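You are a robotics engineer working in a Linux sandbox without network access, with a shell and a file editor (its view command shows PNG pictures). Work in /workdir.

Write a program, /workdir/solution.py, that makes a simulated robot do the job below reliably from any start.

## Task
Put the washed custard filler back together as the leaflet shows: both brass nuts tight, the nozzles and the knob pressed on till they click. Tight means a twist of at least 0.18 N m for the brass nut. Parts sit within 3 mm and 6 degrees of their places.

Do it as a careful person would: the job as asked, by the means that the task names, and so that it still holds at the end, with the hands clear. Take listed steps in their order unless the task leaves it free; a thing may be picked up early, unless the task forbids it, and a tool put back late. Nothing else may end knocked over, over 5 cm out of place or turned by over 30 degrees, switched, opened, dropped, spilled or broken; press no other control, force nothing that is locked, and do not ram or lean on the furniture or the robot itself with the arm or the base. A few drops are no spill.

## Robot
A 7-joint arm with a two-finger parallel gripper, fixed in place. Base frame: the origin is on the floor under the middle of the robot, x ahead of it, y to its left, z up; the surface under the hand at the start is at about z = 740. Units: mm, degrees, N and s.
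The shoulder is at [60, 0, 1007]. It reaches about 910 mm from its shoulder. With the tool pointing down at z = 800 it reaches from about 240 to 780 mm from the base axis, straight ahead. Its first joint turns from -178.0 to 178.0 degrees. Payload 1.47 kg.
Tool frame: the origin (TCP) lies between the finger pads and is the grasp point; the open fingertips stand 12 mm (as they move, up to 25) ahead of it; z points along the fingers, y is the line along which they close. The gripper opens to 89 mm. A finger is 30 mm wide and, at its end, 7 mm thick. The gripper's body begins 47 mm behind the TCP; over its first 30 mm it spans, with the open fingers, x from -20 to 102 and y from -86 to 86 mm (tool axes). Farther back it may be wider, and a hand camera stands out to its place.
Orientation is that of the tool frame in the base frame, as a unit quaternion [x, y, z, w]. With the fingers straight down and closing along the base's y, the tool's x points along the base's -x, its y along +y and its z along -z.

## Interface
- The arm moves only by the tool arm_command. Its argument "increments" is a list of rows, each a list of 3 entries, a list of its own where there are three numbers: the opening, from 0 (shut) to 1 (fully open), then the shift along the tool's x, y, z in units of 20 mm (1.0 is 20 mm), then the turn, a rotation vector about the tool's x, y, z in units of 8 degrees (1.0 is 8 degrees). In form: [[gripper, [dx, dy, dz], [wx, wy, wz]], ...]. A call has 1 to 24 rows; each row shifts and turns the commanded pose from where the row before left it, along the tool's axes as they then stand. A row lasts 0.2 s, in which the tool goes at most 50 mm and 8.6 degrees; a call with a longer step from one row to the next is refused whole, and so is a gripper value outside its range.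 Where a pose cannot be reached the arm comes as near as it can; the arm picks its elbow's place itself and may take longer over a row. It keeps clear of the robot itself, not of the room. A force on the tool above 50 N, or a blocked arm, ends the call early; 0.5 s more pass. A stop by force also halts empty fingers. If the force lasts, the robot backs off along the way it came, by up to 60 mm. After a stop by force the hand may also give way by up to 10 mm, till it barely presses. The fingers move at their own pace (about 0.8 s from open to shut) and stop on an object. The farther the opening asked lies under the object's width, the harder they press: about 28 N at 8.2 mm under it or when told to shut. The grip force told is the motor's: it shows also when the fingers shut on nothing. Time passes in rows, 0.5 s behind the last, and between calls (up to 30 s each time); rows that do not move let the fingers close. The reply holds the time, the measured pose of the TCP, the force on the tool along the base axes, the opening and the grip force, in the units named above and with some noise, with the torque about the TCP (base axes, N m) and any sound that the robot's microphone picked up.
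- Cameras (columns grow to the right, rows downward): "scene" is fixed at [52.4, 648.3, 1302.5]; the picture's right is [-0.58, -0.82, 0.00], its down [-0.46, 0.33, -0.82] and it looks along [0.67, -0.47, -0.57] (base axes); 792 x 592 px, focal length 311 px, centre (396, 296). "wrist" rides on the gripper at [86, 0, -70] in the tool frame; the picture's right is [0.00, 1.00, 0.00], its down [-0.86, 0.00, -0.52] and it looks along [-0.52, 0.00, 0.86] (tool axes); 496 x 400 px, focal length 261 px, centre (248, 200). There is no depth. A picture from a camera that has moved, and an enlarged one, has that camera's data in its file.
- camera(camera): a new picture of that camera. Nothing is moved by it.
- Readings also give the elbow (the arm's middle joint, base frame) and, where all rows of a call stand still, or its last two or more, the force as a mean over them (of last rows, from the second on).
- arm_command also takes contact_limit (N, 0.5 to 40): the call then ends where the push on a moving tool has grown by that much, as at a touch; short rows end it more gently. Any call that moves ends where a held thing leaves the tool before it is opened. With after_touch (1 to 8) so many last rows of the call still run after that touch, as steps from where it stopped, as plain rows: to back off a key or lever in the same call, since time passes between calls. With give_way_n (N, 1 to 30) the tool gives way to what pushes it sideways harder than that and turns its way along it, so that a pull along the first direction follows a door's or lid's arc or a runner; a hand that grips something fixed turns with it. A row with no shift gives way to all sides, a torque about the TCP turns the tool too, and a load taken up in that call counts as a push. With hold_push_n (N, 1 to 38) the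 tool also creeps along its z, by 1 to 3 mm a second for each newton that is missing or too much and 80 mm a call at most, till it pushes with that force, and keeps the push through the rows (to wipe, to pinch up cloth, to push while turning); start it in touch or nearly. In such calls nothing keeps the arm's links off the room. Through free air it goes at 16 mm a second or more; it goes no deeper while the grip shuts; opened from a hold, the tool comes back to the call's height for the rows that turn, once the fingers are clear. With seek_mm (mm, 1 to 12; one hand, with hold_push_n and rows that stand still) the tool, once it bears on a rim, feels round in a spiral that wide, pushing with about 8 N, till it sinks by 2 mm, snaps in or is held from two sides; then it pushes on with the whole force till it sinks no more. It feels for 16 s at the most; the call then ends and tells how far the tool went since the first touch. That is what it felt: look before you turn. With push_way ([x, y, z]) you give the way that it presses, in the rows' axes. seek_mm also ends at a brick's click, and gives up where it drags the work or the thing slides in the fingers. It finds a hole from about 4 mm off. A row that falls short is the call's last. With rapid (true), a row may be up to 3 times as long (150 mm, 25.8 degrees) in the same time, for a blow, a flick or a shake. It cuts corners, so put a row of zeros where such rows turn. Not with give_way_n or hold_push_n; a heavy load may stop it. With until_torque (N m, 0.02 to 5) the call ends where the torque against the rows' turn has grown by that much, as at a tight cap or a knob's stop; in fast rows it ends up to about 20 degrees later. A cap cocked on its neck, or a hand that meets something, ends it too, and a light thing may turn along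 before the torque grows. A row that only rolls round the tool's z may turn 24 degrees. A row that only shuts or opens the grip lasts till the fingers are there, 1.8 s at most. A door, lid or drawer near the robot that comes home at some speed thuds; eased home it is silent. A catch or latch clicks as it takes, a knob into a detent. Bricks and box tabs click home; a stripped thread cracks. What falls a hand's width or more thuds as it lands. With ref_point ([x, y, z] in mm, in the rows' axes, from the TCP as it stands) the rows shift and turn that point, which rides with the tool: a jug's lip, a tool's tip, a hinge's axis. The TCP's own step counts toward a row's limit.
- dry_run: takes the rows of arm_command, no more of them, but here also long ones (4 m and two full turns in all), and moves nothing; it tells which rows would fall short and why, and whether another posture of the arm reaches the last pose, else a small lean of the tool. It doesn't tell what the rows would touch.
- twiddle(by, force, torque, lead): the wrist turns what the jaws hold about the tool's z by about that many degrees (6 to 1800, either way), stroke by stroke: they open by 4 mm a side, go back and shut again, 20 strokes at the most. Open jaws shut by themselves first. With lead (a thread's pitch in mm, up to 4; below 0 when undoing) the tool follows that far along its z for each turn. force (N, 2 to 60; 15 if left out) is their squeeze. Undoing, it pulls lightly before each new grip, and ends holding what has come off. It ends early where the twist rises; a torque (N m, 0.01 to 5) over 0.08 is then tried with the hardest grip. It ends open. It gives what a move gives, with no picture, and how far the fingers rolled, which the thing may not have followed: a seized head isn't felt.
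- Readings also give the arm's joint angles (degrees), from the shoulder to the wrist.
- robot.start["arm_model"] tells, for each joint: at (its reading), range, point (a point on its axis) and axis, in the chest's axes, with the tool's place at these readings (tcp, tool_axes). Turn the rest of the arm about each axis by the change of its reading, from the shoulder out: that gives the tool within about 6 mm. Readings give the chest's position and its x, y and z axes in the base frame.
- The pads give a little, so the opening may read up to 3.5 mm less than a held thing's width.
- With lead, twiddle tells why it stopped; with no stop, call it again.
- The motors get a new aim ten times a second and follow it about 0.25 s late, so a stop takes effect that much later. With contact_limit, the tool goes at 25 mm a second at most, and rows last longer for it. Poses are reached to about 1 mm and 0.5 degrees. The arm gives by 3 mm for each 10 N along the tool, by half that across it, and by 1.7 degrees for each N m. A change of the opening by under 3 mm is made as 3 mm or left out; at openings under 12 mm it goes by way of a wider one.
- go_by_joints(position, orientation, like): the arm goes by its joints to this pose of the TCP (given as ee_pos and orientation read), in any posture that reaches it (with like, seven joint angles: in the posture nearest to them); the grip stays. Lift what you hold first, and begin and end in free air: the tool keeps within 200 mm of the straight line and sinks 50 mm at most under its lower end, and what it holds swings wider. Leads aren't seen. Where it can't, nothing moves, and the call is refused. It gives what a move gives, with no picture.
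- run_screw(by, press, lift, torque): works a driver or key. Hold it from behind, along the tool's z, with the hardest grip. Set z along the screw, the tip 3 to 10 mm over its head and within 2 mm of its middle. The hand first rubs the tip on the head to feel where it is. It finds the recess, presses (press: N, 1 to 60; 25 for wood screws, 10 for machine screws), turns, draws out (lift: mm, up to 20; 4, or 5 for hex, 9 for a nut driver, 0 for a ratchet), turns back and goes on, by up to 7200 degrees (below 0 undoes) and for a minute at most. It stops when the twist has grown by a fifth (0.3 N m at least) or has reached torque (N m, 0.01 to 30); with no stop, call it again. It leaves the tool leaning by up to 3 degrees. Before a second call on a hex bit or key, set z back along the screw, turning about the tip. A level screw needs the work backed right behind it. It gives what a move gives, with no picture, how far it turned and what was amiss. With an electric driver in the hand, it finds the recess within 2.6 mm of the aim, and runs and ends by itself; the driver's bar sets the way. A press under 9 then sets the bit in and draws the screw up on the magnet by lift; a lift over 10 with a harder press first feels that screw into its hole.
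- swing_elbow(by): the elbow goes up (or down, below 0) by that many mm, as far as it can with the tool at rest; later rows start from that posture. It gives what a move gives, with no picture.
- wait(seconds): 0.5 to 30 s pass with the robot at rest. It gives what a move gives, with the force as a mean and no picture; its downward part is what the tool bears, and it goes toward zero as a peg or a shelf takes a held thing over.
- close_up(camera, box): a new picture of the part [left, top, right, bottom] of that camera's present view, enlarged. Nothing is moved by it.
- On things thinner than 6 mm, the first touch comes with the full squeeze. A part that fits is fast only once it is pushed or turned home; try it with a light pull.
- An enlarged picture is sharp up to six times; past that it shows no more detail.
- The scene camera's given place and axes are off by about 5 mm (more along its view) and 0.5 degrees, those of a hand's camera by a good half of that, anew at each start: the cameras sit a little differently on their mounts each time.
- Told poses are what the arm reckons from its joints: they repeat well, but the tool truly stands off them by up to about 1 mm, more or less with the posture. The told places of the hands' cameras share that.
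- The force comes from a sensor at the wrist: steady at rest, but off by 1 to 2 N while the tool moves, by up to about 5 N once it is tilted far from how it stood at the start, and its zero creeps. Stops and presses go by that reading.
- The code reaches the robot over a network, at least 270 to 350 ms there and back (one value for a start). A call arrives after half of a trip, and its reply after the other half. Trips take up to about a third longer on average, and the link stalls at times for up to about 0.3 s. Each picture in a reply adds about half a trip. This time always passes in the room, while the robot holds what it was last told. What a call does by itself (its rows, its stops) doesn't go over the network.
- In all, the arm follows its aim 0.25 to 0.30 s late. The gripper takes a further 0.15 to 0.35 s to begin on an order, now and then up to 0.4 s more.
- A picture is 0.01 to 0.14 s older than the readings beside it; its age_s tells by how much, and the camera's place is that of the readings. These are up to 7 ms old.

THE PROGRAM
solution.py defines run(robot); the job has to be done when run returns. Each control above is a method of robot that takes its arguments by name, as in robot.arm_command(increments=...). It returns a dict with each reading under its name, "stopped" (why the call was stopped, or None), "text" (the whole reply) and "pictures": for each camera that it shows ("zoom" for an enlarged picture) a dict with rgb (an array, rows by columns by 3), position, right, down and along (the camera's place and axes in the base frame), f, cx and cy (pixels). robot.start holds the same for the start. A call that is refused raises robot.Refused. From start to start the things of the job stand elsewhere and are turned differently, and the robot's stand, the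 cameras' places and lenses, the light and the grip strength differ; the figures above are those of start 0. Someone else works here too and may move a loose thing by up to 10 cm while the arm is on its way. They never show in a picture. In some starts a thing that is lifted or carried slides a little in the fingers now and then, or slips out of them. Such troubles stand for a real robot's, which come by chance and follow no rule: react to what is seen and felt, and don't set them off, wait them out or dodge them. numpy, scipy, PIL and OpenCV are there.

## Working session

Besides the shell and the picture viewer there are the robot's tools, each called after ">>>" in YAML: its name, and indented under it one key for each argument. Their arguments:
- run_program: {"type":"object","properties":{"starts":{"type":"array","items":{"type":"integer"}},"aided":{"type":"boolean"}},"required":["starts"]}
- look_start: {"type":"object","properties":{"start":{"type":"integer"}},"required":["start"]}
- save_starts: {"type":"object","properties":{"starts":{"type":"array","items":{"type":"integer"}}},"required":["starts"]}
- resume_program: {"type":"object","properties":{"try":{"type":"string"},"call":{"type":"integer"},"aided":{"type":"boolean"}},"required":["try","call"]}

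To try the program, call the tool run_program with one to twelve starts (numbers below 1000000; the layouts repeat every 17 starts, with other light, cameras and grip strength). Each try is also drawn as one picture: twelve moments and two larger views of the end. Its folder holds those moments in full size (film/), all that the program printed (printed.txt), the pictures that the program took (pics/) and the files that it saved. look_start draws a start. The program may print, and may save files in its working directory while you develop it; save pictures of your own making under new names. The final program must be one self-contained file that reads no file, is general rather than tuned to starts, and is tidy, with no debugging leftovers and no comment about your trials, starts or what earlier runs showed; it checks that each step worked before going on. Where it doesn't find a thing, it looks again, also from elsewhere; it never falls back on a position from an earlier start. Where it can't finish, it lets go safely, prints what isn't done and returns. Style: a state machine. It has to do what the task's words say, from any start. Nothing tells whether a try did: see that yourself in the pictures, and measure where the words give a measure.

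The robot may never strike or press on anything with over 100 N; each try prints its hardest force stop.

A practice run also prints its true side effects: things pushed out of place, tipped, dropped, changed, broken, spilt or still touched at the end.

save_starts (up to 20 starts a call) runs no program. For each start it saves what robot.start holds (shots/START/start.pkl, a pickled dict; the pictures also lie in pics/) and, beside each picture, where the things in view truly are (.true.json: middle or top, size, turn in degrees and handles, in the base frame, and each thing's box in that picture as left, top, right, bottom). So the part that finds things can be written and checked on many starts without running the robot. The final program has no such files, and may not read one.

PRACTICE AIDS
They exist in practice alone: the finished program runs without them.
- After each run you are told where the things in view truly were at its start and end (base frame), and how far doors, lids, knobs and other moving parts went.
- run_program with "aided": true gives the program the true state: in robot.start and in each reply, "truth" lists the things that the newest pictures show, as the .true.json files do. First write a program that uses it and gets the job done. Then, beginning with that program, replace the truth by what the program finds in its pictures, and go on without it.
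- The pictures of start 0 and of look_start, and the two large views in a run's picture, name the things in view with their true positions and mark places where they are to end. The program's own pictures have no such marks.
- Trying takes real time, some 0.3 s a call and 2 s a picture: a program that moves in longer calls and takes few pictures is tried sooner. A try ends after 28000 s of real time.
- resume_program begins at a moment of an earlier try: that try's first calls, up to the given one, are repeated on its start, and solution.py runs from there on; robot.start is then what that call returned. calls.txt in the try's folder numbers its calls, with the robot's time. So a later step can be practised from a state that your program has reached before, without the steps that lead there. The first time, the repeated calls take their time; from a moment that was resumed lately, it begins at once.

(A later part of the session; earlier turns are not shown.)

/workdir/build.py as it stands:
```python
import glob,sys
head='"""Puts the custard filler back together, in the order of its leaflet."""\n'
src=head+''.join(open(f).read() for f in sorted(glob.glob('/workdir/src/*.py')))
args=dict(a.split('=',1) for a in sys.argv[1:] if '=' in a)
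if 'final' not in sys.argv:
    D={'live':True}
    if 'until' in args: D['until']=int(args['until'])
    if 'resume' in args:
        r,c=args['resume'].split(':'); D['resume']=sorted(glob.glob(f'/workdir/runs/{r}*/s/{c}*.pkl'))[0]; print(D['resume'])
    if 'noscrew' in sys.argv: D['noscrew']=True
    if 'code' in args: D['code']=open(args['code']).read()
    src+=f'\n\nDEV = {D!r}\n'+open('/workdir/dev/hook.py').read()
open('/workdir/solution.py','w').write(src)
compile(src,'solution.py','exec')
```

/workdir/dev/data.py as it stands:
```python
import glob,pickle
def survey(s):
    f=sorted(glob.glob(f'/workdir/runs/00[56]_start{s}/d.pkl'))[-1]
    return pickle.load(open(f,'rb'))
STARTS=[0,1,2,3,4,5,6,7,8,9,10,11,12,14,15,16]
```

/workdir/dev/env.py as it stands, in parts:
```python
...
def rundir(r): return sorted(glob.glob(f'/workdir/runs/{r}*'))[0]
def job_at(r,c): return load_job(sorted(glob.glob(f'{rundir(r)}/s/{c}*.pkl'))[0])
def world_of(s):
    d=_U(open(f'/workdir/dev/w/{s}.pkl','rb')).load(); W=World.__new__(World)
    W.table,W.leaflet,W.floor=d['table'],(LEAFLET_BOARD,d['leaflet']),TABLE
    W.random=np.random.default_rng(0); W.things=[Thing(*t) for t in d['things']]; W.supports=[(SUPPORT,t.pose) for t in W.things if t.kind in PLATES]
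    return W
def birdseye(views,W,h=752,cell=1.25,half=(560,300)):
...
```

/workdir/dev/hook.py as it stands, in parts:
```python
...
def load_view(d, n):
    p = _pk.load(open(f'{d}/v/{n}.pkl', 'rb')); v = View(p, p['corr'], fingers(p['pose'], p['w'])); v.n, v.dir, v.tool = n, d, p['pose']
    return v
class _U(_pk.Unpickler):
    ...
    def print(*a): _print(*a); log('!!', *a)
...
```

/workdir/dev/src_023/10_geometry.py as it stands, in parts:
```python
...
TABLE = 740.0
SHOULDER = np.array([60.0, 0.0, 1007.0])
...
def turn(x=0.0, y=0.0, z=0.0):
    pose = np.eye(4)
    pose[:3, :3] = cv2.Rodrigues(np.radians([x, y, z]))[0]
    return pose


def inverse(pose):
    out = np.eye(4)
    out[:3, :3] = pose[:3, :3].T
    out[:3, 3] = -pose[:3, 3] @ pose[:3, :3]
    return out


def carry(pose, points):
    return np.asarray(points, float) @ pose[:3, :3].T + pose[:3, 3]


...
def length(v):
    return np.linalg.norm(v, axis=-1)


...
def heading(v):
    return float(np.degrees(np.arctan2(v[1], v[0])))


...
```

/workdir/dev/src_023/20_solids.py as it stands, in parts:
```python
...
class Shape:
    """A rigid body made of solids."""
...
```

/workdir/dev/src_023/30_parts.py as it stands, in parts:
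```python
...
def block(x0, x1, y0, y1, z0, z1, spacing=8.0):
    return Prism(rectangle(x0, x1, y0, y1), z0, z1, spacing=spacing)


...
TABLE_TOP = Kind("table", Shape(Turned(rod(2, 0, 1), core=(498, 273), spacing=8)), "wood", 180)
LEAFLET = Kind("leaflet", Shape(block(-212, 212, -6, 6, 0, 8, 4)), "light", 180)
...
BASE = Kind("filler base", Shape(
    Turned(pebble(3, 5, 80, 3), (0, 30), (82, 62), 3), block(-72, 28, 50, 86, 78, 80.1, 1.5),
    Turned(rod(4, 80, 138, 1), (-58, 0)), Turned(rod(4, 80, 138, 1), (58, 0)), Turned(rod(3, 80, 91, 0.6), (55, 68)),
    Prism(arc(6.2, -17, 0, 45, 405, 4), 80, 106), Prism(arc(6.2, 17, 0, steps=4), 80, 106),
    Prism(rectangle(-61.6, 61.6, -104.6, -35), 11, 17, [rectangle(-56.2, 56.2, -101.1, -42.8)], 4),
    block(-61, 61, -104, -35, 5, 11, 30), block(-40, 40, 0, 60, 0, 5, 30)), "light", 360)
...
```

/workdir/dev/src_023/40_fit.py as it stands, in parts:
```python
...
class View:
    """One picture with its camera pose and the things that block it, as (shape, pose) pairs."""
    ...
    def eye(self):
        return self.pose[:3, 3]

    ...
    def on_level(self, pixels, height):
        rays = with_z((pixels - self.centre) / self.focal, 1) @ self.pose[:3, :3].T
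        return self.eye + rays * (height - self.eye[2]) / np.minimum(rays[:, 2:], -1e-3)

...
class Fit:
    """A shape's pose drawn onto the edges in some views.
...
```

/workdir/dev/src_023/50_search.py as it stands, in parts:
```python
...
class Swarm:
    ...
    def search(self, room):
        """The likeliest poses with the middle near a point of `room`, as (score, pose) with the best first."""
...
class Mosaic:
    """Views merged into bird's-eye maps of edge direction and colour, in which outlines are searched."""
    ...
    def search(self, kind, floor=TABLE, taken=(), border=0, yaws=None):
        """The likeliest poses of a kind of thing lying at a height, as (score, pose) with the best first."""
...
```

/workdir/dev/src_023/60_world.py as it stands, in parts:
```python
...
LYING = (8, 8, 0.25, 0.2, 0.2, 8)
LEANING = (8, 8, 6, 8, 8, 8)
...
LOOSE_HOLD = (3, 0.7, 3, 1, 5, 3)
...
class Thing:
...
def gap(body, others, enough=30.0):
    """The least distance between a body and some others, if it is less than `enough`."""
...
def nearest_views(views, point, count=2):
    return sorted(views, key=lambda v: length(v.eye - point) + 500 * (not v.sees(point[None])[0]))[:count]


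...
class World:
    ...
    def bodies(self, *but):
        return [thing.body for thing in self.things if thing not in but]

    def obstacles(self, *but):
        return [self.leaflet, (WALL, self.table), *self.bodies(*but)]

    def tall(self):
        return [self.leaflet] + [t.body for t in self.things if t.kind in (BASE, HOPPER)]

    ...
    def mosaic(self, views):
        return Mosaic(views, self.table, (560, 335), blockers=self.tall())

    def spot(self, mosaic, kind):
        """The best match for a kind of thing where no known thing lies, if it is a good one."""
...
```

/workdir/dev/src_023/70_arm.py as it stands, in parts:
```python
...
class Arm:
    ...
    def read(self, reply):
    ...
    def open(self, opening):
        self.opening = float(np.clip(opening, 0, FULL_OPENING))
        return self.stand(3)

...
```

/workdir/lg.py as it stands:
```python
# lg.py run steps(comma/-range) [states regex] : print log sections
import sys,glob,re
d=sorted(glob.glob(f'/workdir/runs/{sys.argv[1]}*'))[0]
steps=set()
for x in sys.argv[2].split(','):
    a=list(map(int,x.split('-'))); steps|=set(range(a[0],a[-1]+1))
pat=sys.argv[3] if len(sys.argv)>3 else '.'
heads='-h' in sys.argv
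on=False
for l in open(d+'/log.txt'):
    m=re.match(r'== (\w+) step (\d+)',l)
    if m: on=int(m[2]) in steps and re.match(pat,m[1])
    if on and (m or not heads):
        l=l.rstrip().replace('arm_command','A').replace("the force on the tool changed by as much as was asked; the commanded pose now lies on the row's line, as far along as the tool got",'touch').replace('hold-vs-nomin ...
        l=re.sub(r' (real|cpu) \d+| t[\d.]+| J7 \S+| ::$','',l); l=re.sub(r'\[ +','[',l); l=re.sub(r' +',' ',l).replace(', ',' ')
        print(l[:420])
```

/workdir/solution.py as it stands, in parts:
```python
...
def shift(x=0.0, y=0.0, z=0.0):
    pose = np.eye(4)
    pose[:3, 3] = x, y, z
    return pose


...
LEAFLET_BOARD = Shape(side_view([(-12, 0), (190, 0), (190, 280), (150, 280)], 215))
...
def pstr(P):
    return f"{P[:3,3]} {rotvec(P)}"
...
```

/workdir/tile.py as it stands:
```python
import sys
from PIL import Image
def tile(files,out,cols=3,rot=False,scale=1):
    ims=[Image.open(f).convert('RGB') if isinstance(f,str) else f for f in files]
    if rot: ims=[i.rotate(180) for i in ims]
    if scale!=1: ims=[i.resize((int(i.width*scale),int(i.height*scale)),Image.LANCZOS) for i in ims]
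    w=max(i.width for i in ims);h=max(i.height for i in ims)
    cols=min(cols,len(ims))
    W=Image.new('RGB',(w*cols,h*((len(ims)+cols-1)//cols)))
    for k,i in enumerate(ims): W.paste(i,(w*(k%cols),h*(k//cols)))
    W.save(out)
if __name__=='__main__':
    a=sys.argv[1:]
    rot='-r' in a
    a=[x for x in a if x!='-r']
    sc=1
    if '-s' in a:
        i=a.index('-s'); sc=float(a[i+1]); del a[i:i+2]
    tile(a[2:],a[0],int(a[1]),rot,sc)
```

View /tmp/a.png

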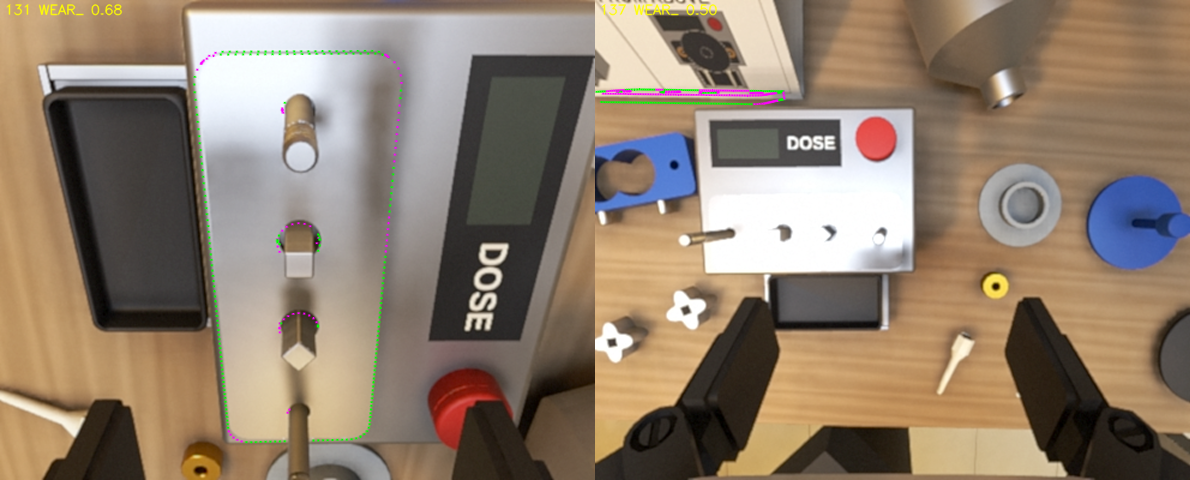

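```bash
cd /workdir && export OMP_NUM_THREADS=1 && cat > /tmp/t1.py <<'E'
__name__='x'
exec(open('/workdir/dev/env.py').read())
d=rundir('023_start59')
for call,(a,b) in (('377_',(379,380)),('380_',(383,384)),('384_',(387,388)),('388_',(391,392))):
    job=job_at('023_start59',call); thing=job.thing; shape=thing.kind.shape; others=job.world.bodies(thing)
    view,whole=load_view(d,a),load_view(d,b); tool=view.tool; guess=tool@job.hold
    fr=job.grip.frame
    print(call, end=' ')
    t=time.time()
    for sag in (-16,-12,-8,-4,4,8,12,16):
        g=guess@fr@turn(x=sag)@inverse(fr)
        print(sag,[round(Fit([view],shape,g,sp,r,others,tool).score,2) for sp,r in ((LOOSE_HOLD,6),(LOOSE_HOLD,9),(LEANING,9))],end=' ')
    print(time.time()-t)
E
python3 /tmp/t1.py; python3 lg.py 023_start46 0 'sweep|calibrate|recover' | cut -c1-160 | head -40; cat dev/t_replay.py
```

```text
377_ -16 [0.6, 0.6, 0.6] -12 [0.61, 0.6, 0.6] -8 [0.28, 0.39, 0.6] -4 [0.26, 0.26, 0.57] 4 [0.26, 0.27, 0.38] 8 [0.25, 0.21, 0.24] 12 [0.16, 0.16, 0.2] 16 [0.18, 0.18, 0.17] 2.8186182975769043
380_ -16 [0.6, 0.6, 0.59] -12 [0.59, 0.59, 0.59] -8 [0.41, 0.44, 0.6] -4 [0.26, 0.28, 0.31] 4 [0.28, 0.27, 0.39] 8 [0.22, 0.18, 0.22] 12 [0.18, 0.18, 0.18] 16 [0.17, 0.16, 0.18] 2.493884325027466
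384_ -16 [0.59, 0.59, 0.6] -12 [0.59, 0.59, 0.6] -8 [0.43, 0.43, 0.59] -4 [0.27, 0.28, 0.34] 4 [0.28, 0.27, 0.39] 8 [0.2, 0.19, 0.22] 12 [0.19, 0.19, 0.19] 16 [0.16, 0.17, 0.18] 3.2553486824035645
388_ -16 [0.61, 0.61, 0.61] -12 [0.61, 0.61, 0.61] -8 [0.42, 0.43, 0.61] -4 [0.28, 0.28, 0.34] 4 [0.27, 0.28, 0.38] 8 [0.26, 0.19, 0.24] 12 [0.19, 0.2, 0.2] 16 [0.17, 0.18, 0.2] 3.1483309268951416
== sweep step 0 dose knob call 0
 dry every row is in reach
 #2 A[22] p[-86.4 509.9 1099.5] F[-0.1 -0.1 -0.8] T[0.08 0.05 0.03] w88.9 g0.0
 dry every row is in reach
 #5 A[2] p[-86.1 510.0 1099.5] F[0.3 -0.2 -0.6] T[0.07 0.09 0.06] w88.9 g0.1
 #8 A[4] p[-25.7 522.9 1100.0] F[0.2 -0.5 -0.8] T[0.11 0.08 0.06] w88.9 g0.1
 #11 A[6] p[159.0 521.1 1099.9] F[-0.5 -0.1 -0.5] T[0.06 -0.03 -0.01] w88.9 g0.1
 #14 A[6] p[331.5 455.2 1099.9] F[-0.8 -0.1 -0.4] T[0.03 -0.08 -0.01] w88.9 g0.1
 #17 A[6] p[470.6 334.9 1098.8] F[-0.9 0.2 -0.4] T[0.0 -0.11 -0.03] w88.9 g0.2
 #20 A[7] p[560.1 174.8 1098.6] F[-1.1 0.5 -0.3] T[-0.06 -0.13 -0.04] w88.9 g0.1
 #23 A[7] p[365.3 209.1 1068.8] F[-0.7 0.2 -0.3] T[-0.02 -0.1 0.0] w88.9 g0.1
 #26 A[6] p[248.6 318.8 1069.5] F[-0.3 -0.2 -0.4] T[0.03 -0.03 0.02] w88.9 g0.0
 #29 A[5] p[96.2 368.4 1069.8] F[-0.2 -0.2 -0.6] T[0.06 0.0 0.02] w88.9 g0.1
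 #32 A[5] p[-42.0 355.7 1070.3] F[0.4 -0.4 -0.4] T[0.08 0.09 0.06] w88.9 g0.1
 #35 A[1] p[-42.1 355.7 1070.4] F[0.4 -0.4 -0.5] T[0.08 0.1 0.06] w88.9 g0.0
== calibrate step 0 dose knob call 36
 fit BASE v[27 15] score 0.21 n2121 at [400.1 430.88 808.92] moved [-1.21 0.27 -0.08] [0.09 -0.04 -0.93]
!! dose knob calibrate: the filler's base is not to be seen
== recover step 0 dose knob call 36
 #37 A[1] p[-42.1 355.7 1070.4] F[0.59 -0.18 -0.41] T[0.05 0.12 0.07] w88.9 g0.0
== sweep step 0 dose knob call 37
 #39 A[6] p[-86.2 509.6 1100.2] F[0.6 -0.3 -0.6] T[0.08 0.12 0.09] w88.9 g0.0
 #42 A[1] p[-86.3 509.5 1100.3] F[0.5 -0.4 -0.6] T[0.1 0.12 0.09] w88.9 g0.1
 #45 A[1] p[-86.4 509.5 1100.3] F[0.4 -0.2 -0.4] T[0.06 0.09 0.08] w88.9 g0.0
 #48 A[5] p[76.0 530.2 1100.3] F[-0.1 -0.4 -0.5] T[0.08 0.02 0.04] w88.9 g0.1
 #51 A[6] p[256.6 491.7 1099.8] F[-0.4 0.0 -0.5] T[0.01 -0.03 0.02] w88.9 g0.1
 #54 A[6] p[412.2 395.6 1100.5] F[-0.9 0.4 -0.5] T[-0.02 -0.12 -0.04] w88.9 g0.0
 #57 A[6] p[526.1 250.7 1100.3] F[-1.1 0.5 -0.4] T[-0.06 -0.14 -0.05] w88.9 g0.1
 #60 A[7] p[328.9 253.8 1070.2] F[-0.5 -0.2 -0.2] T[0.02 -0.05 0.03] w88.9 g0.0
 #63 A[5] p[196.7 344.5 1069.8] F[-0.3 -0.1 -0.5] T[0.04 -0.02 0.02] w88.9 g0.0
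 #66 A[5] p[38.1 369.4 1070.1] F[0.0 -0.1 -0.2] T[0.03 0.03 0.04] w88.9 g0.0
 #69 A[3] p[-42.4 355.7 1070.3] F[0.4 -0.3 -0.2] T[0.04 0.09 0.05] w88.9 g0.0
 #72 A[1] p[-42.1 355.8 1070.1] F[0.3 -0.3 -0.3] T[0.05 0.07 0.04] w88.9 g0.1
== calibrate step 0 dose knob call 73
 fit BASE v[61 64] score 0.45 n2400 at [356.69 375.75 808.1 ] moved [0.94 -1.91 -0.9 ] [-0.72 0.46 0.58]
 #75 A[17] p[356.8 376.0 939.9] F[0.1 0.1 0.1] T[-0.03 0.02 0.02] w88.9 g0.0
 #78 A[14] p[356.6 376.3 940.0] F[0.0 0.1 0.1] T[-0.02 0.0 0.01] w88.9 g0.0
 #81 A[14] p[356.9 376.2 939.9] F[0.1 0.2 0.1] T[-0.05 0.03 0.02] w88.9 g0.1
 #84 A[14] p[356.9 376.0 939.7] F[0.3 0.2 -0.1] T[-0.04 0.05 0.01] w88.9 g0.0
 fit BASE v[76] score 0.64 n1173 at [356.13 381.81 802.04] moved [-0.57 6.06 -6.07] [1.06 -0.56 0.06]
"""Replays the survey part (sweep, calibrate, take_stock, choose) on recorded views."""
exec(open('/workdir/dev/env.py').read())
import re
for r in sys.argv[1:]:
    d=rundir(r); s=int(d.split('start')[1]); ns=sorted(int(f.split('/')[-1][:-4]) for f in glob.glob(d+'/v/*.pkl'))
    class R:
        class Refused(Exception): pass
        start=pickle.load(open(f'/workdir/shots/{s%17}/start.pkl','rb'))
    job=Job(R()); it=iter(ns)
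    job.travel=lambda g,**k: None
    def look(*a):
        v=load_view(d,next(it)); v.pose=v.told@job.arm.correction; return v
    job.arm.look=look
    st=job.sweep; t=time.time()
    while st.__name__ not in('approach','recover'): st=job.advance(st)
    print(r,st.__name__,round(time.time()-t),[(t.kind.name[-6:],t.middle.round().astype(int).tolist()) for t in job.world.things])
```

```bash
cd /workdir && export OMP_NUM_THREADS=1 && sed -n 135,232p src/50_search.py && cat > /tmp/t1.py <<'E'
__name__='x'
exec(open('/workdir/dev/env.py').read())
d=rundir('023_start46')
views=[load_view(d,n) for n in range(3,37,3)]
W=World(views); m=W.mosaic(views)
for s,p in m.search(BASE,W.floor,W.obstacles(),45): print(round(s,2),carry(p,BASE.shape.middle),heading(p[:3,0])); W.things.append(Thing(BASE,p))
W.things.append(Thing(LEAFLET,W.leaflet[1]))
birdseye(views,W).save('/tmp/a.png')
E
python3 /tmp/t1.py
```

```text
        """The likeliest poses with the middle near a point of `room`, as (score, pose) with the best first."""
        shape, blur = self.kind.shape, 1 + self.kind.shape.radius / 12
        (places, turns), fields = self.scatter(room), self.blurred(blur)
        scores = np.hstack([self.rate(*batch, fields) for batch in zip(np.split(places, 20), np.split(turns, 20))])
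        for keep, share in ((1000, 1), (600, 0.8), (400, 0.6), (200, 0.45), (100, 0.3), (50, 0.2), (25, 0.15)):
            order = np.argsort(-scores)
            niches = np.round(np.hstack([places / (10 + shape.radius / 3), 2 * turns[:, :, 2]]))[order]
            best = order[np.sort(np.unique(niches, axis=0, return_index=True)[1])[:keep]]
            places, turns, fields = places[best], turns[best], self.blurred(share * blur)
            strides = (share * blur + 0.3) * np.tile(np.linspace(0, 1.4, 12), len(best))[:, None]
            for _ in range(4):
                places = places.repeat(12, axis=0) + self.random.normal(0, strides * (1, 1, 1.5))
                turns = jitter(turns.repeat(12, axis=0), self.random.normal(0, strides * (2, 2, 1) / shape.radius))
                scores = self.rate(places, turns, fields)
                best = scores.reshape(-1, 12).argmax(axis=1) + 12 * np.arange(len(best))
                places, turns, scores = places[best], turns[best], scores[best]
        poses = np.tile(np.eye(4), (len(places), 1, 1))
        poses[:, :3, :3], poses[:, :3, 3] = turns, places - turns @ shape.middle
        return [(scores[i], poses[i]) for i in np.argsort(-scores)[:10]]


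class Template:
    """What a resting thing shows from above at the level that has most of its outline."""

    def __init__(self, kind, rest, cell):
        edges, _ = kind.shape.contours(carry(inverse(rest), 3000 * UP))
        points = carry(rest, edges[:, 0])
        heights = np.unique(np.round(points[:, 2]))
        crowd = [np.sum(np.abs(points[:, 2] - h) < 3) * (1 + h / 100) for h in heights]
        self.level = heights[np.argmax(crowd)]
        near = np.abs(points[:, 2] - self.level) < 8
        self.points, self.cell = points[near, :2], cell
        tangents = edges[near, 1] @ rest[:3, :3].T
        self.normals = np.arctan2(tangents[:, 1], tangents[:, 0]) + np.pi / 2
        self.half = int(length(self.points).max() / cell) + 5
        axis = np.arange(-self.half, self.half + 1) * cell
        grid = np.stack(np.meshgrid(axis, axis, self.level + np.array([-18, -4, -0.5])), axis=-1)
        inside = (kind.shape.distance(carry(inverse(rest), grid)).min(axis=2) < 0).astype(np.float32)
        around = cv2.dilate(inside, cv2.getStructuringElement(cv2.MORPH_ELLIPSE, (7, 7))) - inside
        self.area = inside / inside.sum() - around / around.sum()

    def kernels(self, yaw):
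        spin = cv2.getRotationMatrix2D((self.half, self.half), -yaw, 1)
        columns, rows = np.round(self.points @ spin[:, :2].T / self.cell).astype(int).T + self.half
        kernels = np.zeros((3, *self.area.shape), np.float32)
        for kernel, wave in zip(kernels, (np.cos, np.sin)):
            np.add.at(kernel, (rows, columns), wave(2 * (self.normals + np.radians(yaw))) / len(rows))
        kernels[2] = cv2.warpAffine(self.area, spin, self.area.shape)
        return kernels


class Mosaic:
    """Views merged into bird's-eye maps of edge direction and colour, in which outlines are searched."""

    def __init__(self, views, frame, half_sizes, cell=2.0, blockers=()):
        self.views, self.frame, self.cell, self.half_sizes = views, frame, cell, np.array(half_sizes)
        x, y = np.meshgrid(*(np.arange(-half, half + 1, cell) for half in half_sizes))
        self.grid = carry(frame, np.stack([x, y, 0 * x], axis=-1))
        self.areas = [view.open_area(blockers) for view in views]
        self.tones = [cv2.GaussianBlur(v.tone, (0, 0), 0.3 * cell * v.focal / (v.eye[2] - TABLE)) for v in views]

    def maps(self, height, colour):
        points = self.grid * (1, 1, 0) + height * UP
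        total, weights = np.zeros((3, *points.shape[:2]), np.float32), 1e-6
        for view, area, tone in zip(self.views, self.areas, self.tones):
            pixels = view.project(points).astype(np.float32)
            weight = (sample(area, pixels) > 0.99) * ((view.eye[2] - height) / length(points - view.eye)) ** 6
            total += weight * np.stack([*grain(sample(tone, pixels), 7.0), sample(view.colour(colour), pixels)])
            weights = weights + weight
        return (total / weights).astype(np.float32)

    def vacant(self, bodies, border):
        """1 outside the footprints of the bodies and inside a border (mm)."""
        mask = np.uint8(np.all(np.abs(carry(inverse(self.frame), self.grid)[..., :2]) < self.half_sizes - border, axis=2))
        for shape, pose in bodies:
            cells = (carry(inverse(self.frame) @ pose, shape.skin)[:, :2] + self.half_sizes) / self.cell
            cv2.fillConvexPoly(mask, cv2.convexHull(cells.astype(np.int32)), 0)
        return cv2.erode(mask, np.ones((5, 5)))

    def search(self, kind, floor=TABLE, taken=(), border=0, yaws=None):
        """The likeliest poses of a kind of thing lying at a height, as (score, pose) with the best first."""
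        found = []
        for rest in kind.rests:
            template = Template(kind, rest, self.cell)
            maps = self.maps(floor + template.level, kind.colour)
            best, best_yaw = np.full(maps.shape[1:], -1, np.float32), np.zeros(maps.shape[1:])
            for yaw in yaws or kind.yaws(rest, min(10, np.degrees(2.0 / template.half))):
                score = sum(cv2.filter2D(m, -1, k, borderType=cv2.BORDER_CONSTANT)
                            for m, k in zip(maps, template.kernels(yaw))) / 2
                best_yaw[score > best] = yaw
                best = np.maximum(best, score)
            best *= self.vacant(taken, border)
            for row, column in zip(*peaks(best, 6, 7)):
                yaw = heading(self.frame[:3, 0]) + best_yaw[row, column]
                found.append((float(best[row, column]), shift(*self.grid[row, column, :2], floor) @ turn(z=yaw) @ rest))
        return sorted(found, key=lambda hit: -hit[0])


0.6 [358.3  377.34 809.  ] -40.645309592386454
0.52 [401.31 430.61 809.  ] 140.37613872430842
0.41 [375.49 396.95 809.  ] 140.37613872430842
0.38 [329.68 346.53 809.  ] -40.645309592386454
0.37 [368.09 367.33 809.  ] -40.645309592386454
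0.35 [345.68 387.37 809.  ] -40.645309592386454
```

View /tmp/a.png

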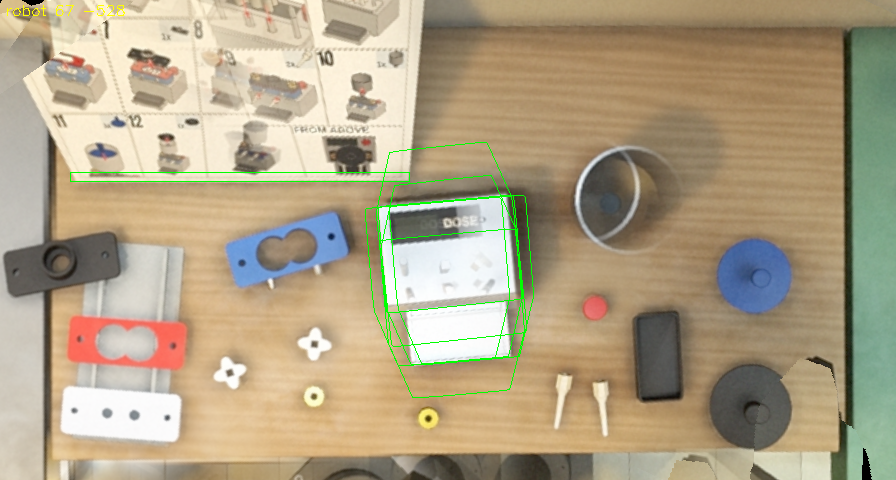

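```bash
cd /workdir && export OMP_NUM_THREADS=1 && cat > /tmp/t1.py <<'E'
__name__='x'
exec(open('/workdir/dev/env.py').read())
d=rundir('023_start46')
views=[load_view(d,n) for n in range(3,37,3)]
W=World(views); m=W.mosaic(views)
for s,p in m.search(BASE,W.floor,W.obstacles(),45)[:2]:
    print(round(s,2),[gap((BASE.shape,p),[o]) for o in W.obstacles()])
    v=nearest_views(views,carry(p,BASE.shape.middle)); print([x.n for x in v], Fit(v,BASE.shape,p,LYING,6,W.tall()).score)
t=W.spot(m,BASE); print(t and (t.middle,t.score))
E
python3 /tmp/t1.py; grep -n -m3 -B1 -A2 'fit BASE' runs/023_start46/log.txt | cut -c1-200; diff <(sed -n '/def spot/,/def settled/p' runs/023_start46/solution.py) <(sed -n '/def spot/,/def settled/p' src/60_world.py)
```

```text
0.6 [np.float64(22.1449306069825), 30.0]
[27, 24] 0.42580752148388495
0.52 [np.float64(-17.0), 30.0]
[27, 15] 0.22166893963455503
(array([356.93, 375.19, 808.23]), 1.028204069278227)
16-== calibrate step 0 dose knob call 36 t35.9 real 55 cpu 1 
17:      fit BASE v[27, 15] score 0.21 n2121 at [400.1  430.88 808.92] moved [-1.21  0.27 -0.08] [ 0.09 -0.04 -0.93]
18-!! dose knob, calibrate: the filler's base is not to be seen
19-== recover step 0 dose knob call 36 t35.9 real 70 cpu 10 
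--
34-== calibrate step 0 dose knob call 73 t76.8 real 130 cpu 10 
35:      fit BASE v[61, 64] score 0.45 n2400 at [356.69 375.75 808.1 ] moved [ 0.94 -1.91 -0.9 ] [-0.72  0.46  0.58]
36-   #75 t90.2 arm_command[17]  p[356.8, 376.0, 939.9] F[0.1, 0.1, 0.1] T[-0.03, 0.02, 0.02] w88.9 g0.0 J7 73,4,-21,118,1,59,-136,98,59,1296 :: 
37-   #78 t94.7 arm_command[14]  p[356.6, 376.3, 940.0] F[0.0, 0.1, 0.1] T[-0.02, 0.0, 0.01] w88.9 g0.0 J7 72,4,-21,117,2,59,-46,99,59,1296 :: 
--
39-   #84 t103.7 arm_command[14]  p[356.9, 376.0, 939.7] F[0.3, 0.2, -0.1] T[-0.04, 0.05, 0.01] w88.9 g0.0 J7 71,3,-20,118,1,59,134,98,57,1297 :: 
40:      fit BASE v[76] score 0.64 n1173 at [356.13 381.81 802.04] moved [-0.57  6.06 -6.07] [ 1.06 -0.56  0.06]
41-      fit BASE v[79] score 0.60 n1010 at [357.71 376.58 801.63] moved [ 1.01  0.82 -6.48] [ 0.95 -0.87 -0.02]
42-      fit BASE v[82] score 0.63 n1025 at [351.97 374.77 801.9 ] moved [-4.72 -0.98 -6.21] [ 0.74 -0.63  0.07]
```

```bash
cd /workdir && export OMP_NUM_THREADS=1 && cat > /tmp/t1.py <<'E'
__name__='x'
exec(open('/workdir/dev/env.py').read())
import os
for d in sorted(glob.glob('/workdir/runs/0*')):
    ns=sorted(int(f.split('/')[-1][:-4]) for f in glob.glob(d+'/v/*.pkl'))
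    if len(ns)<16 or ns[0]>6 or int(d.split('/')[-1][:3])<8: continue
    views=[load_view(d,n) for n in ns[:12]]
    W=World(views)
    hits=Mosaic(views, W.table, (500, 275)).search(LEAFLET, yaws=range(-6, 7))
    print(d[-12:],[(round(s,2),*(inverse(W.table)@p)[:2,3].round().astype(int).tolist()) for s,p in hits])
E
python3 /tmp/t1.py; ls runs/023_start46/v | sort -n | head -14 | tr '\n' ' '
```

```text
s/010_start0 [(0.45, -228, 79), (0.44, -214, 79), (0.43, -246, 77), (0.43, -200, 79), (0.42, -262, 77), (0.41, -278, 77)]
s/011_start1 [(0.42, -258, 81), (0.4, -274, 81), (0.4, -242, 81), (0.39, -290, 81), (0.38, -228, 81), (0.38, -306, 81)]
/011_start11 [(0.3, -264, 83), (0.28, -282, 83), (0.28, -248, 83), (0.27, -298, 83), (0.27, -232, 85), (0.27, -216, 85)]
/011_start15 [(0.42, -144, 83), (0.4, -130, 83), (0.39, -160, 83), (0.39, -176, 83), (0.38, -116, 83), (0.38, -192, 83)]
s/011_start6 [(0.4, -246, 69), (0.39, -232, 69), (0.38, -262, 69), (0.38, -218, 69), (0.36, -278, 69), (0.35, -204, 69)]
/012_start13 [(0.48, -228, 77), (0.46, -212, 77), (0.45, -244, 77), (0.45, -198, 77), (0.44, -260, 77), (0.43, -184, 77)]
/012_start19 [(0.47, -220, 57), (0.45, -204, 57), (0.45, -236, 57), (0.45, -190, 57), (0.44, -252, 57), (0.44, -176, 57)]
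/012_start25 [(0.5, -244, 81), (0.48, -228, 81), (0.47, -260, 81), (0.46, -214, 81), (0.44, -276, 81), (0.44, -200, 81)]
/012_start32 [(0.47, -146, 91), (0.45, -162, 91), (0.45, -132, 91), (0.44, -178, 91), (0.44, -118, 91), (0.43, -194, 91)]
/015_start23 [(0.49, -246, 63), (0.46, -228, 63), (0.45, -262, 63), (0.45, -214, 63), (0.44, -280, 65), (0.43, -200, 63)]
/015_start25 [(0.49, -244, 81), (0.47, -228, 81), (0.46, -260, 81), (0.45, -214, 81), (0.43, -276, 81), (0.43, -200, 81)]
/015_start26 [(0.47, -250, 75), (0.45, -268, 75), (0.45, -236, 75), (0.44, -284, 75), (0.43, -220, 75), (0.42, -204, 75)]
/015_start32 [(0.45, -146, 91), (0.43, -162, 91), (0.43, -130, 91), (0.42, -178, 91), (0.41, -194, 91), (0.41, -116, 91)]
/016_start21 [(0.36, -236, 75), (0.35, -220, 75), (0.34, -284, 77), (0.34, -264, 77), (0.33, -206, 75), (0.32, -192, 75)]
/016_start24 [(0.48, -256, 77), (0.45, -272, 77), (0.45, -240, 77), (0.43, -224, 79), (0.42, -208, 79), (0.42, -288, 77)]
/016_start28 [(0.42, -266, 85), (0.4, -286, 85), (0.4, -250, 85), (0.39, -236, 85), (0.38, -302, 85), (0.38, -222, 85)]
/016_start29 [(0.44, -262, 81), (0.43, -282, 81), (0.42, -248, 81), (0.41, -234, 79), (0.41, -298, 81), (0.4, -220, 79)]
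/019_start41 [(0.46, -254, 77), (0.44, -240, 77), (0.43, -276, 75), (0.42, -226, 77), (0.42, -294, 75), (0.4, -310, 75)]
/020_start26 [(0.47, -250, 75), (0.45, -266, 75), (0.45, -236, 75), (0.44, -282, 75), (0.44, -220, 75), (0.42, -204, 75)]
/020_start40 [(0.33, -248, 65), (0.32, -228, 63), (0.31, -264, 65), (0.31, -282, 65), (0.31, -214, 63), (0.3, -200, 63)]
/020_start42 [(0.49, -246, 79), (0.46, -232, 79), (0.46, -262, 79), (0.45, -218, 79), (0.45, -278, 79), (0.43, -204, 79)]
/020_start50 [(0.39, -252, 73), (0.38, -268, 73), (0.38, -236, 73), (0.37, -286, 73), (0.37, -220, 73), (0.36, -302, 73)]
/023_start33 [(0.42, -250, 71), (0.4, -230, 71), (0.39, -266, 71), (0.39, -282, 71), (0.38, -216, 71), (0.37, -202, 71)]
/023_start43 [(0.44, -250, 77), (0.42, -266, 77), (0.42, -234, 77), (0.42, -284, 77), (0.4, -220, 77), (0.4, -302, 77)]
/023_start46 [(0.42, -260, 79), (0.4, -246, 79), (0.39, -276, 79), (0.39, -232, 79), (0.38, -218, 79), (0.37, -294, 79)]
/023_start59 [(0.38, -244, 77), (0.37, -220, 77), (0.36, -260, 79), (0.36, -206, 77), (0.36, -276, 79), (0.35, -292, 79)]
3.pkl 6.pkl 9.pkl 12.pkl 15.pkl 18.pkl 21.pkl 24.pkl 27.pkl 30.pkl 33.pkl 36.pkl 40.pkl 43.pkl 
```

```bash
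cd /workdir && export OMP_NUM_THREADS=1 && python3 build.py && diff solution.py runs/023_start46/solution.py; cat > /tmp/t1.py <<'E'
__name__='x'
exec(open('/workdir/dev/env.py').read())
job=job_at('023_start46','36_c')
print([v.n for v in job.views])
views=job.views
W=World(views); m=W.mosaic(views); print(pstr(W.table), pstr(inverse(W.table)@W.leaflet[1]))
p=m.search(BASE,W.floor,W.obstacles(),45)[1][1]
v=nearest_views(views,carry(p,BASE.shape.middle))
for o in (W.tall(),[]):
    f=Fit(v,BASE.shape,p,LYING,6,o); print(f.score,sum(len(t.edges) for t in f.traces),carry(f.pose,BASE.shape.middle))
for x in range(-400,0,10):
    L=W.leaflet[1]@shift(x=x+260); f=Fit(v,BASE.shape,p,LYING,6,[(LEAFLET_BOARD,L)]); print(x,round(f.score,3),sum(len(t.edges) for t in f.traces),round(gap((BASE.shape,p),[(LEAFLET_BOARD,L)])),end=' | ')
E
python3 /tmp/t1.py; ls runs/023_start46/pics | head; cat runs/023_start46/printed.txt | head
```

```text
[3, 6, 9, 12, 15, 18, 21, 24, 27, 30, 33, 36]
[390.56 417.29 739.92] [ -0.     0.   -45.63] [ 272.   -271.      0.09] [ 0. -0. -0.]
0.21279039958910229 2121 [400.1  430.88 808.92]
0.2127313788719425 2166 [400.12 431.3  809.  ]
-400 0.219 1636 -9 | -390 0.217 1646 -8 | -380 0.217 1652 -8 | -370 0.21 1717 -7 | -360 0.207 1790 -6 | -350 0.216 1804 -5 | -340 0.216 1851 -4 | -330 0.216 1888 -3 | -320 0.215 1926 -2 | -310 0.214 1963 -2 | -300 0.213 2000 0 | -290 0.206 2036 1 | -280 0.211 2073 2 | -270 0.211 2101 3 | -260 0.213 2121 4 | -250 0.213 2134 5 | -240 0.213 2166 6 | -230 0.213 2166 6 | -220 0.213 2166 7 | -210 0.213 2166 14 | -200 0.213 2166 24 | -190 0.213 2166 30 | -180 0.213 2166 30 | -170 0.213 2166 30 | -160 0.213 2166 30 | -150 0.213 2166 30 | -140 0.213 2166 30 | -130 0.213 2166 30 | -120 0.213 2166 30 | -110 0.213 2166 30 | -100 0.213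 2166 30 | -90 0.213 2166 30 | -80 0.213 2166 30 | -70 0.213 2166 30 | -60 0.213 2166 30 | -50 0.213 2166 30 | -40 0.213 2166 30 | -30 0.213 2166 30 | -20 0.213 2166 30 | -10 0.213 2166 30 | 000_scene.json
000_scene.png
000_wrist.json
000_wrist.png
004_wrist.json
004_wrist.png
007_wrist.json
007_wrist.png
010_wrist.json
010_wrist.png
dose knob, calibrate: the filler's base is not to be seen
pump gasket, insert: it does not go onto its seat
pump gasket, insert: it does not go onto its seat
The custard filler is assembled.
left 0 t 1205.6 real 3113 cpu 81
```

```bash
cd /workdir && export OMP_NUM_THREADS=1 && cat > /tmp/t1.py <<'E'
__name__='x'
exec(open('/workdir/dev/env.py').read())
for d in sorted(glob.glob('/workdir/runs/0*')):
    ns=sorted(int(f.split('/')[-1][:-4]) for f in glob.glob(d+'/v/*.pkl'))
    if len(ns)<16 or ns[0]>6 or int(d.split('/')[-1][:3])<8: continue
    views=[load_view(d,n) for n in ns[:12]]
    th=Mosaic(views, np.eye(4), (1100, 1100), 8).search(TABLE_TOP)
    W=World(views); m=Mosaic(views, W.table, (500, 275))
    hits=m.search(LEAFLET, border=40, yaws=range(-6, 7))
    bar=Shape(block(-900,900,-25,25,0,5,50))
    h2=m.search(LEAFLET, taken=[(bar,hits[0][1])], border=40, yaws=range(-6, 7))
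    print(d[-12:],[(round(s,2),*(inverse(W.table)@p)[:2,3].round().astype(int).tolist()) for s,p in (hits[0],h2[0])],'table',[round(s,2) for s,_ in th[:3]], round(length(th[0][1][:3,3]-th[1][1][:3,3])))
E
python3 /tmp/t1.py
```

```text
s/010_start0 [(0.45, -228, 79), (0.19, -166, 25)] table [0.49, 0.32, 0.32] 334
s/011_start1 [(0.42, -258, 81), (0.18, -108, 49)] table [0.42, 0.34, 0.33] 234
/011_start11 [(0.3, -264, 83), (0.14, -22, 55)] table [0.44, 0.31, 0.3] 244
/011_start15 [(0.42, -144, 83), (0.2, -60, 15)] table [0.47, 0.33, 0.29] 192
s/011_start6 [(0.4, -246, 69), (0.2, -286, 25)] table [0.42, 0.31, 0.29] 204
/012_start13 [(0.48, -228, 77), (0.19, -110, -103)] table [0.44, 0.32, 0.32] 198
/012_start19 [(0.47, -220, 57), (0.19, -90, 25)] table [0.46, 0.31, 0.31] 144
/012_start25 [(0.5, -244, 81), (0.2, 18, 13)] table [0.5, 0.32, 0.32] 158
/012_start32 [(0.47, -146, 91), (0.2, -82, 19)] table [0.46, 0.31, 0.28] 187
/015_start23 [(0.49, -246, 63), (0.21, -286, 21)] table [0.45, 0.32, 0.31] 320
/015_start25 [(0.49, -244, 81), (0.19, 16, 13)] table [0.5, 0.33, 0.32] 320
/015_start26 [(0.47, -250, 75), (0.19, -230, -67)] table [0.5, 0.33, 0.31] 320
/015_start32 [(0.45, -146, 91), (0.2, -84, 17)] table [0.46, 0.31, 0.28] 192
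/016_start21 [(0.36, -236, 75), (0.19, -160, 41)] table [0.46, 0.32, 0.3] 328
/016_start24 [(0.48, -256, 77), (0.18, -8, 17)] table [0.46, 0.34, 0.3] 102
/016_start28 [(0.42, -266, 85), (0.16, -246, -199)] table [0.43, 0.34, 0.33] 312
/016_start29 [(0.44, -262, 81), (0.18, -142, 31)] table [0.43, 0.36, 0.36] 320
/019_start41 [(0.46, -254, 77), (0.2, -62, 17)] table [0.49, 0.32, 0.3] 96
/020_start26 [(0.47, -250, 75), (0.19, -282, -69)] table [0.49, 0.32, 0.31] 320
/020_start40 [(0.33, -248, 65), (0.19, -286, 21)] table [0.45, 0.32, 0.31] 328
/020_start42 [(0.49, -246, 79), (0.2, 10, 11)] table [0.5, 0.35, 0.35] 204
/020_start50 [(0.39, -252, 73), (0.21, -226, 25)] table [0.44, 0.36, 0.33] 328
/023_start33 [(0.42, -250, 71), (0.23, -188, 25)] table [0.45, 0.35, 0.35] 328
/023_start43 [(0.44, -250, 77), (0.2, -40, -87)] table [0.48, 0.35, 0.34] 320
/023_start46 [(0.42, -260, 79), (0.21, -110, 35)] table [0.46, 0.37, 0.37] 320
/023_start59 [(0.38, -244, 77), (0.2, 12, 11)] table [0.5, 0.35, 0.32] 320
```

```bash
cd /workdir && export OMP_NUM_THREADS=1 && ls shots | sort -n | tr '\n' ' '; cat > /tmp/t1.py <<'E'
__name__='x'
exec(open('/workdir/dev/env.py').read())
for d in sorted(glob.glob('/workdir/runs/0*')):
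    ns=sorted(int(f.split('/')[-1][:-4]) for f in glob.glob(d+'/v/*.pkl'))
    if len(ns)<16 or ns[0]>6 or int(d.split('/')[-1][:3])<8: continue
    views=[load_view(d,n) for n in ns[:12]]
    W=World(views)
    j=json.load(open(d+'/pics/000_scene.json')); j['rgb']=np.array(Image.open(d+'/pics/000_scene.png'))[...,:3]
    if 'position' not in j: print(j.keys())
    scene=View(j)
    mid=heading(scene.on_level(scene.centre, TABLE)[0] - SHOULDER) - 10
    ends=[heading(carry(W.table,np.array([x,-230,0.]))-SHOULDER) for x in (470,-470)]
    hits=Mosaic([scene], np.eye(4), (1100, 1100), 8).search(TABLE_TOP)
    print(d[-12:],round(mid),np.round(ends),round(np.mean(ends)-mid),'scene search',[round(s,2) for s,_ in hits[:2]],round(length(hits[0][1][:2,3]-W.table[:2,3])), carry(inverse(W.table),SHOULDER)[:2].round())
E
python3 /tmp/t1.py
```

```text
0 1 2 3 4 5 6 7 8 9 10 11 12 13 14 15 16 17 18 19 s/010_start0 5 [-58.  60.] -4 scene search [0.43, 0.32] 17 [  20. -512.]
s/011_start1 5 [-63.  64.] -4 scene search [0.46, 0.33] 15 [  16. -464.]
/011_start11 48 [-13. 102.] -3 scene search [0.39, 0.31] 11 [  14. -528.]
/011_start15 43 [-14. 100.] 0 scene search [0.31, 0.3] 12 [ -36. -534.]
s/011_start6 30 [-13.  93.] 10 scene search [0.4, 0.34] 5 [ -85. -575.]
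/012_start13 37 [ -4. 102.] 12 scene search [0.37, 0.33] 11 [  63. -579.]
/012_start19 -17 [-56.  53.] 15 scene search [0.41, 0.33] 12 [ -31. -562.]
/012_start25 37 [-8. 99.] 9 scene search [0.38, 0.29] 33 [  12. -580.]
/012_start32 34 [-15. 101.] 9 scene search [0.41, 0.41] 4 [ -38. -525.]
/015_start23 38 [-13.  93.] 2 scene search [0.46, 0.33] 14 [ -85. -579.]
/015_start25 37 [-8. 99.] 9 scene search [0.38, 0.29] 33 [  12. -580.]
/015_start26 40 [-10.  96.] 3 scene search [0.33, 0.32] 1141 [ -36. -582.]
/015_start32 34 [-15. 101.] 9 scene search [0.41, 0.41] 4 [ -40. -525.]
/016_start21 52 [-11.  96.] -9 scene search [0.45, 0.33] 3 [ -42. -577.]
/016_start24 41 [-9. 89.] -2 scene search [0.33, 0.22] 8 [ -87. -628.]
/016_start28 30 [-13. 103.] 16 scene search [0.39, 0.33] 12 [   5. -526.]
/016_start29 57 [ -9. 106.] -9 scene search [0.46, 0.37] 7 [  61. -528.]
/019_start41 34 [-10.  88.] 5 scene search [0.47, 0.31] 9 [ -87. -630.]
/020_start26 40 [-10.  96.] 3 scene search [0.33, 0.32] 1141 [ -36. -582.]
/020_start40 33 [-13.  93.] 7 scene search [0.48, 0.34] 13 [ -88. -577.]
/020_start42 64 [-8. 99.] -18 scene search [0.41, 0.32] 16 [  10. -577.]
/020_start50 39 [ -8. 106.] 10 scene search [0.33, 0.27] 13 [  60. -532.]
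/023_start33 60 [ -9. 106.] -11 scene search [0.37, 0.33] 3 [  60. -530.]
/023_start43 24 [-10.  96.] 19 scene search [0.39, 0.31] 16 [ -38. -582.]
/023_start46 79 [ -9. 105.] -31 scene search [0.32, 0.24] 8 [  67. -528.]
/023_start59 47 [-7. 99.] -1 scene search [0.4, 0.36] 3 [  10. -582.]
```

>>> save_starts:
  starts: [100,101,102,103,104,105,106,107,108,109,110,111,112,113,114,115,116,117,118,119]

```text
shots/100: start.pkl, pics/000_scene.true.json, pics/000_wrist.true.json
shots/101: start.pkl, pics/000_scene.true.json, pics/000_wrist.true.json
shots/102: start.pkl, pics/000_scene.true.json, pics/000_wrist.true.json
shots/103: start.pkl, pics/000_scene.true.json, pics/000_wrist.true.json
shots/104: start.pkl, pics/000_scene.true.json, pics/000_wrist.true.json
shots/105: start.pkl, pics/000_scene.true.json, pics/000_wrist.true.json
shots/106: start.pkl, pics/000_scene.true.json, pics/000_wrist.true.json
shots/107: start.pkl, pics/000_scene.true.json, pics/000_wrist.true.json
shots/108: start.pkl, pics/000_scene.true.json, pics/000_wrist.true.json
shots/109: start.pkl, pics/000_scene.true.json, pics/000_wrist.true.json
shots/110: start.pkl, pics/000_scene.true.json, pics/000_wrist.true.json
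shots/111: start.pkl, pics/000_scene.true.json, pics/000_wrist.true.json
shots/112: start.pkl, pics/000_scene.true.json, pics/000_wrist.true.json
shots/113: start.pkl, pics/000_scene.true.json, pics/000_wrist.true.json
shots/114: start.pkl, pics/000_scene.true.json, pics/000_wrist.true.json
shots/115: start.pkl, pics/000_scene.true.json, pics/000_wrist.true.json
shots/116: start.pkl, pics/000_scene.true.json, pics/000_wrist.true.json
shots/117: start.pkl, pics/000_scene.true.json, pics/000_wrist.true.json
shots/118: start.pkl, pics/000_scene.true.json, pics/000_wrist.true.json
shots/119: start.pkl, pics/000_scene.true.json, pics/000_wrist.true.json
```

>>> save_starts:
  starts: [120,121,122,123,124,125,126,127,128,129,130,131,132,133,134,135,136,137,138,139]

```text
shots/120: start.pkl, pics/000_scene.true.json, pics/000_wrist.true.json
shots/121: start.pkl, pics/000_scene.true.json, pics/000_wrist.true.json
shots/122: start.pkl, pics/000_scene.true.json, pics/000_wrist.true.json
shots/123: start.pkl, pics/000_scene.true.json, pics/000_wrist.true.json
shots/124: start.pkl, pics/000_scene.true.json, pics/000_wrist.true.json
shots/125: start.pkl, pics/000_scene.true.json, pics/000_wrist.true.json
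shots/126: start.pkl, pics/000_scene.true.json, pics/000_wrist.true.json
shots/127: start.pkl, pics/000_scene.true.json, pics/000_wrist.true.json
shots/128: start.pkl, pics/000_scene.true.json, pics/000_wrist.true.json
shots/129: start.pkl, pics/000_scene.true.json, pics/000_wrist.true.json
shots/130: start.pkl, pics/000_scene.true.json, pics/000_wrist.true.json
shots/131: start.pkl, pics/000_scene.true.json, pics/000_wrist.true.json
shots/132: start.pkl, pics/000_scene.true.json, pics/000_wrist.true.json
shots/133: start.pkl, pics/000_scene.true.json, pics/000_wrist.true.json
shots/134: start.pkl, pics/000_scene.true.json, pics/000_wrist.true.json
shots/135: start.pkl, pics/000_scene.true.json, pics/000_wrist.true.json
shots/136: start.pkl, pics/000_scene.true.json, pics/000_wrist.true.json
shots/137: start.pkl, pics/000_scene.true.json, pics/000_wrist.true.json
shots/138: start.pkl, pics/000_scene.true.json, pics/000_wrist.true.json
shots/139: start.pkl, pics/000_scene.true.json, pics/000_wrist.true.json
```

```bash
cd /workdir && export OMP_NUM_THREADS=1 && cat > /tmp/t1.py <<'E'
__name__='x'
exec(open('/workdir/dev/env.py').read())
out=[]
for s in list(range(20))+list(range(100,140)):
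    if s%17==13: continue
    st=pickle.load(open(f'/workdir/shots/{s}/start.pkl','rb')); W=world_of(s%17)
    scene=View(st['pictures']['scene']); c=scene.on_level(scene.centre, TABLE)[0]
    true=heading(W.table[:3,3]-SHOULDER)
    hits=Mosaic([scene], np.eye(4), (1100, 1100), 8).search(TABLE_TOP)
    h=max(hits,key=lambda h:h[0]-length(h[1][:3,3]-c)/5000)
    out.append((s,round(heading(c-SHOULDER)-10-true),round(heading(np.array(st['ee_pos'])-SHOULDER)-true),round(length(hits[0][1][:2,3]-W.table[:2,3])),round(length(h[1][:2,3]-W.table[:2,3])),round(length(c-W.table[:3,3]))))
print(out)
E
python3 /tmp/t1.py
```

```text
[(0, 3, 18, 18, 18, 215), (1, 2, -13, 8, 8, 312), (2, -12, 1, 6, 6, 34), (3, 2, -47, 2, 208, 302), (4, -6, 14, 8, 8, 42), (5, 7, -24, 9, 9, 278), (6, -7, 21, 6, 6, 116), (7, -11, -17, 13, 13, 282), (8, 4, 48, 12, 12, 145), (9, 2, 12, 7, 7, 134), (10, -11, 34, 10, 10, 86), (11, 2, 23, 11, 11, 157), (12, 12, 28, 200, 200, 275), (14, 15, -23, 1, 1, 336), (15, 2, 4, 12, 12, 345), (16, 9, 13, 205, 205, 178), (17, -15, 3, 16, 16, 380), (18, 1, -37, 15, 15, 240), (19, -14, -35, 16, 16, 97), (100, 3, 4, 20, 20, 626), (101, -20, -35, 19, 19, 284), (102, -32, -51, 8, 8, 329), (103, -22, 27, 8, 8, 173), (104, -10, -15, 67, 67, 39), (105, 13, -47, 8, 8, 367), (106, -19, 37, 3, 3, 122), (107, -12, -25, 17, 17, 110), (108, 14, 15, 23, 23, 250), (109, 16, -18, 232, 232, 364), (110, -12, -41, 3, 3, 139), (111, 17, -22, 15, 15, 395), (112, 2, -47, 8, 8, 297), (113, 7, 39, 12, 12, 154), (114, -3, 34, 10, 10, 212), (116, -19, 16, 17, 17, 110), (117, -6, -13, 8, 8, 103), (118, 7, -17, 8, 8, 332), (119, 0, 24, 8, 8, 90), (120, 14, 31, 9, 9, 208), (121, -25, -50, 12, 12, 431), (122, -2, -25, 22, 22, 113), (123, -14, -31, 30, 30, 130), (124, 2, 23, 10, 10, 191), (125, -8, -48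, 20, 20, 273), (126, 24, -20, 21, 21, 440), (127, 1, 0, 3, 3, 111), (128, -11, 45, 10, 10, 145), (129, -33, -25, 2, 2, 247), (130, 7, 36, 6, 6, 159), (131, -22, -25, 13, 13, 218), (133, -9, -38, 15, 15, 147), (134, 21, -12, 8, 8, 318), (135, 18, -37, 16, 16, 272), (136, 8, -27, 0, 0, 326), (137, -3, -41, 16, 16, 229), (138, -18, -49, 11, 11, 106), (139, 28, 25, 8, 8, 367)]
```

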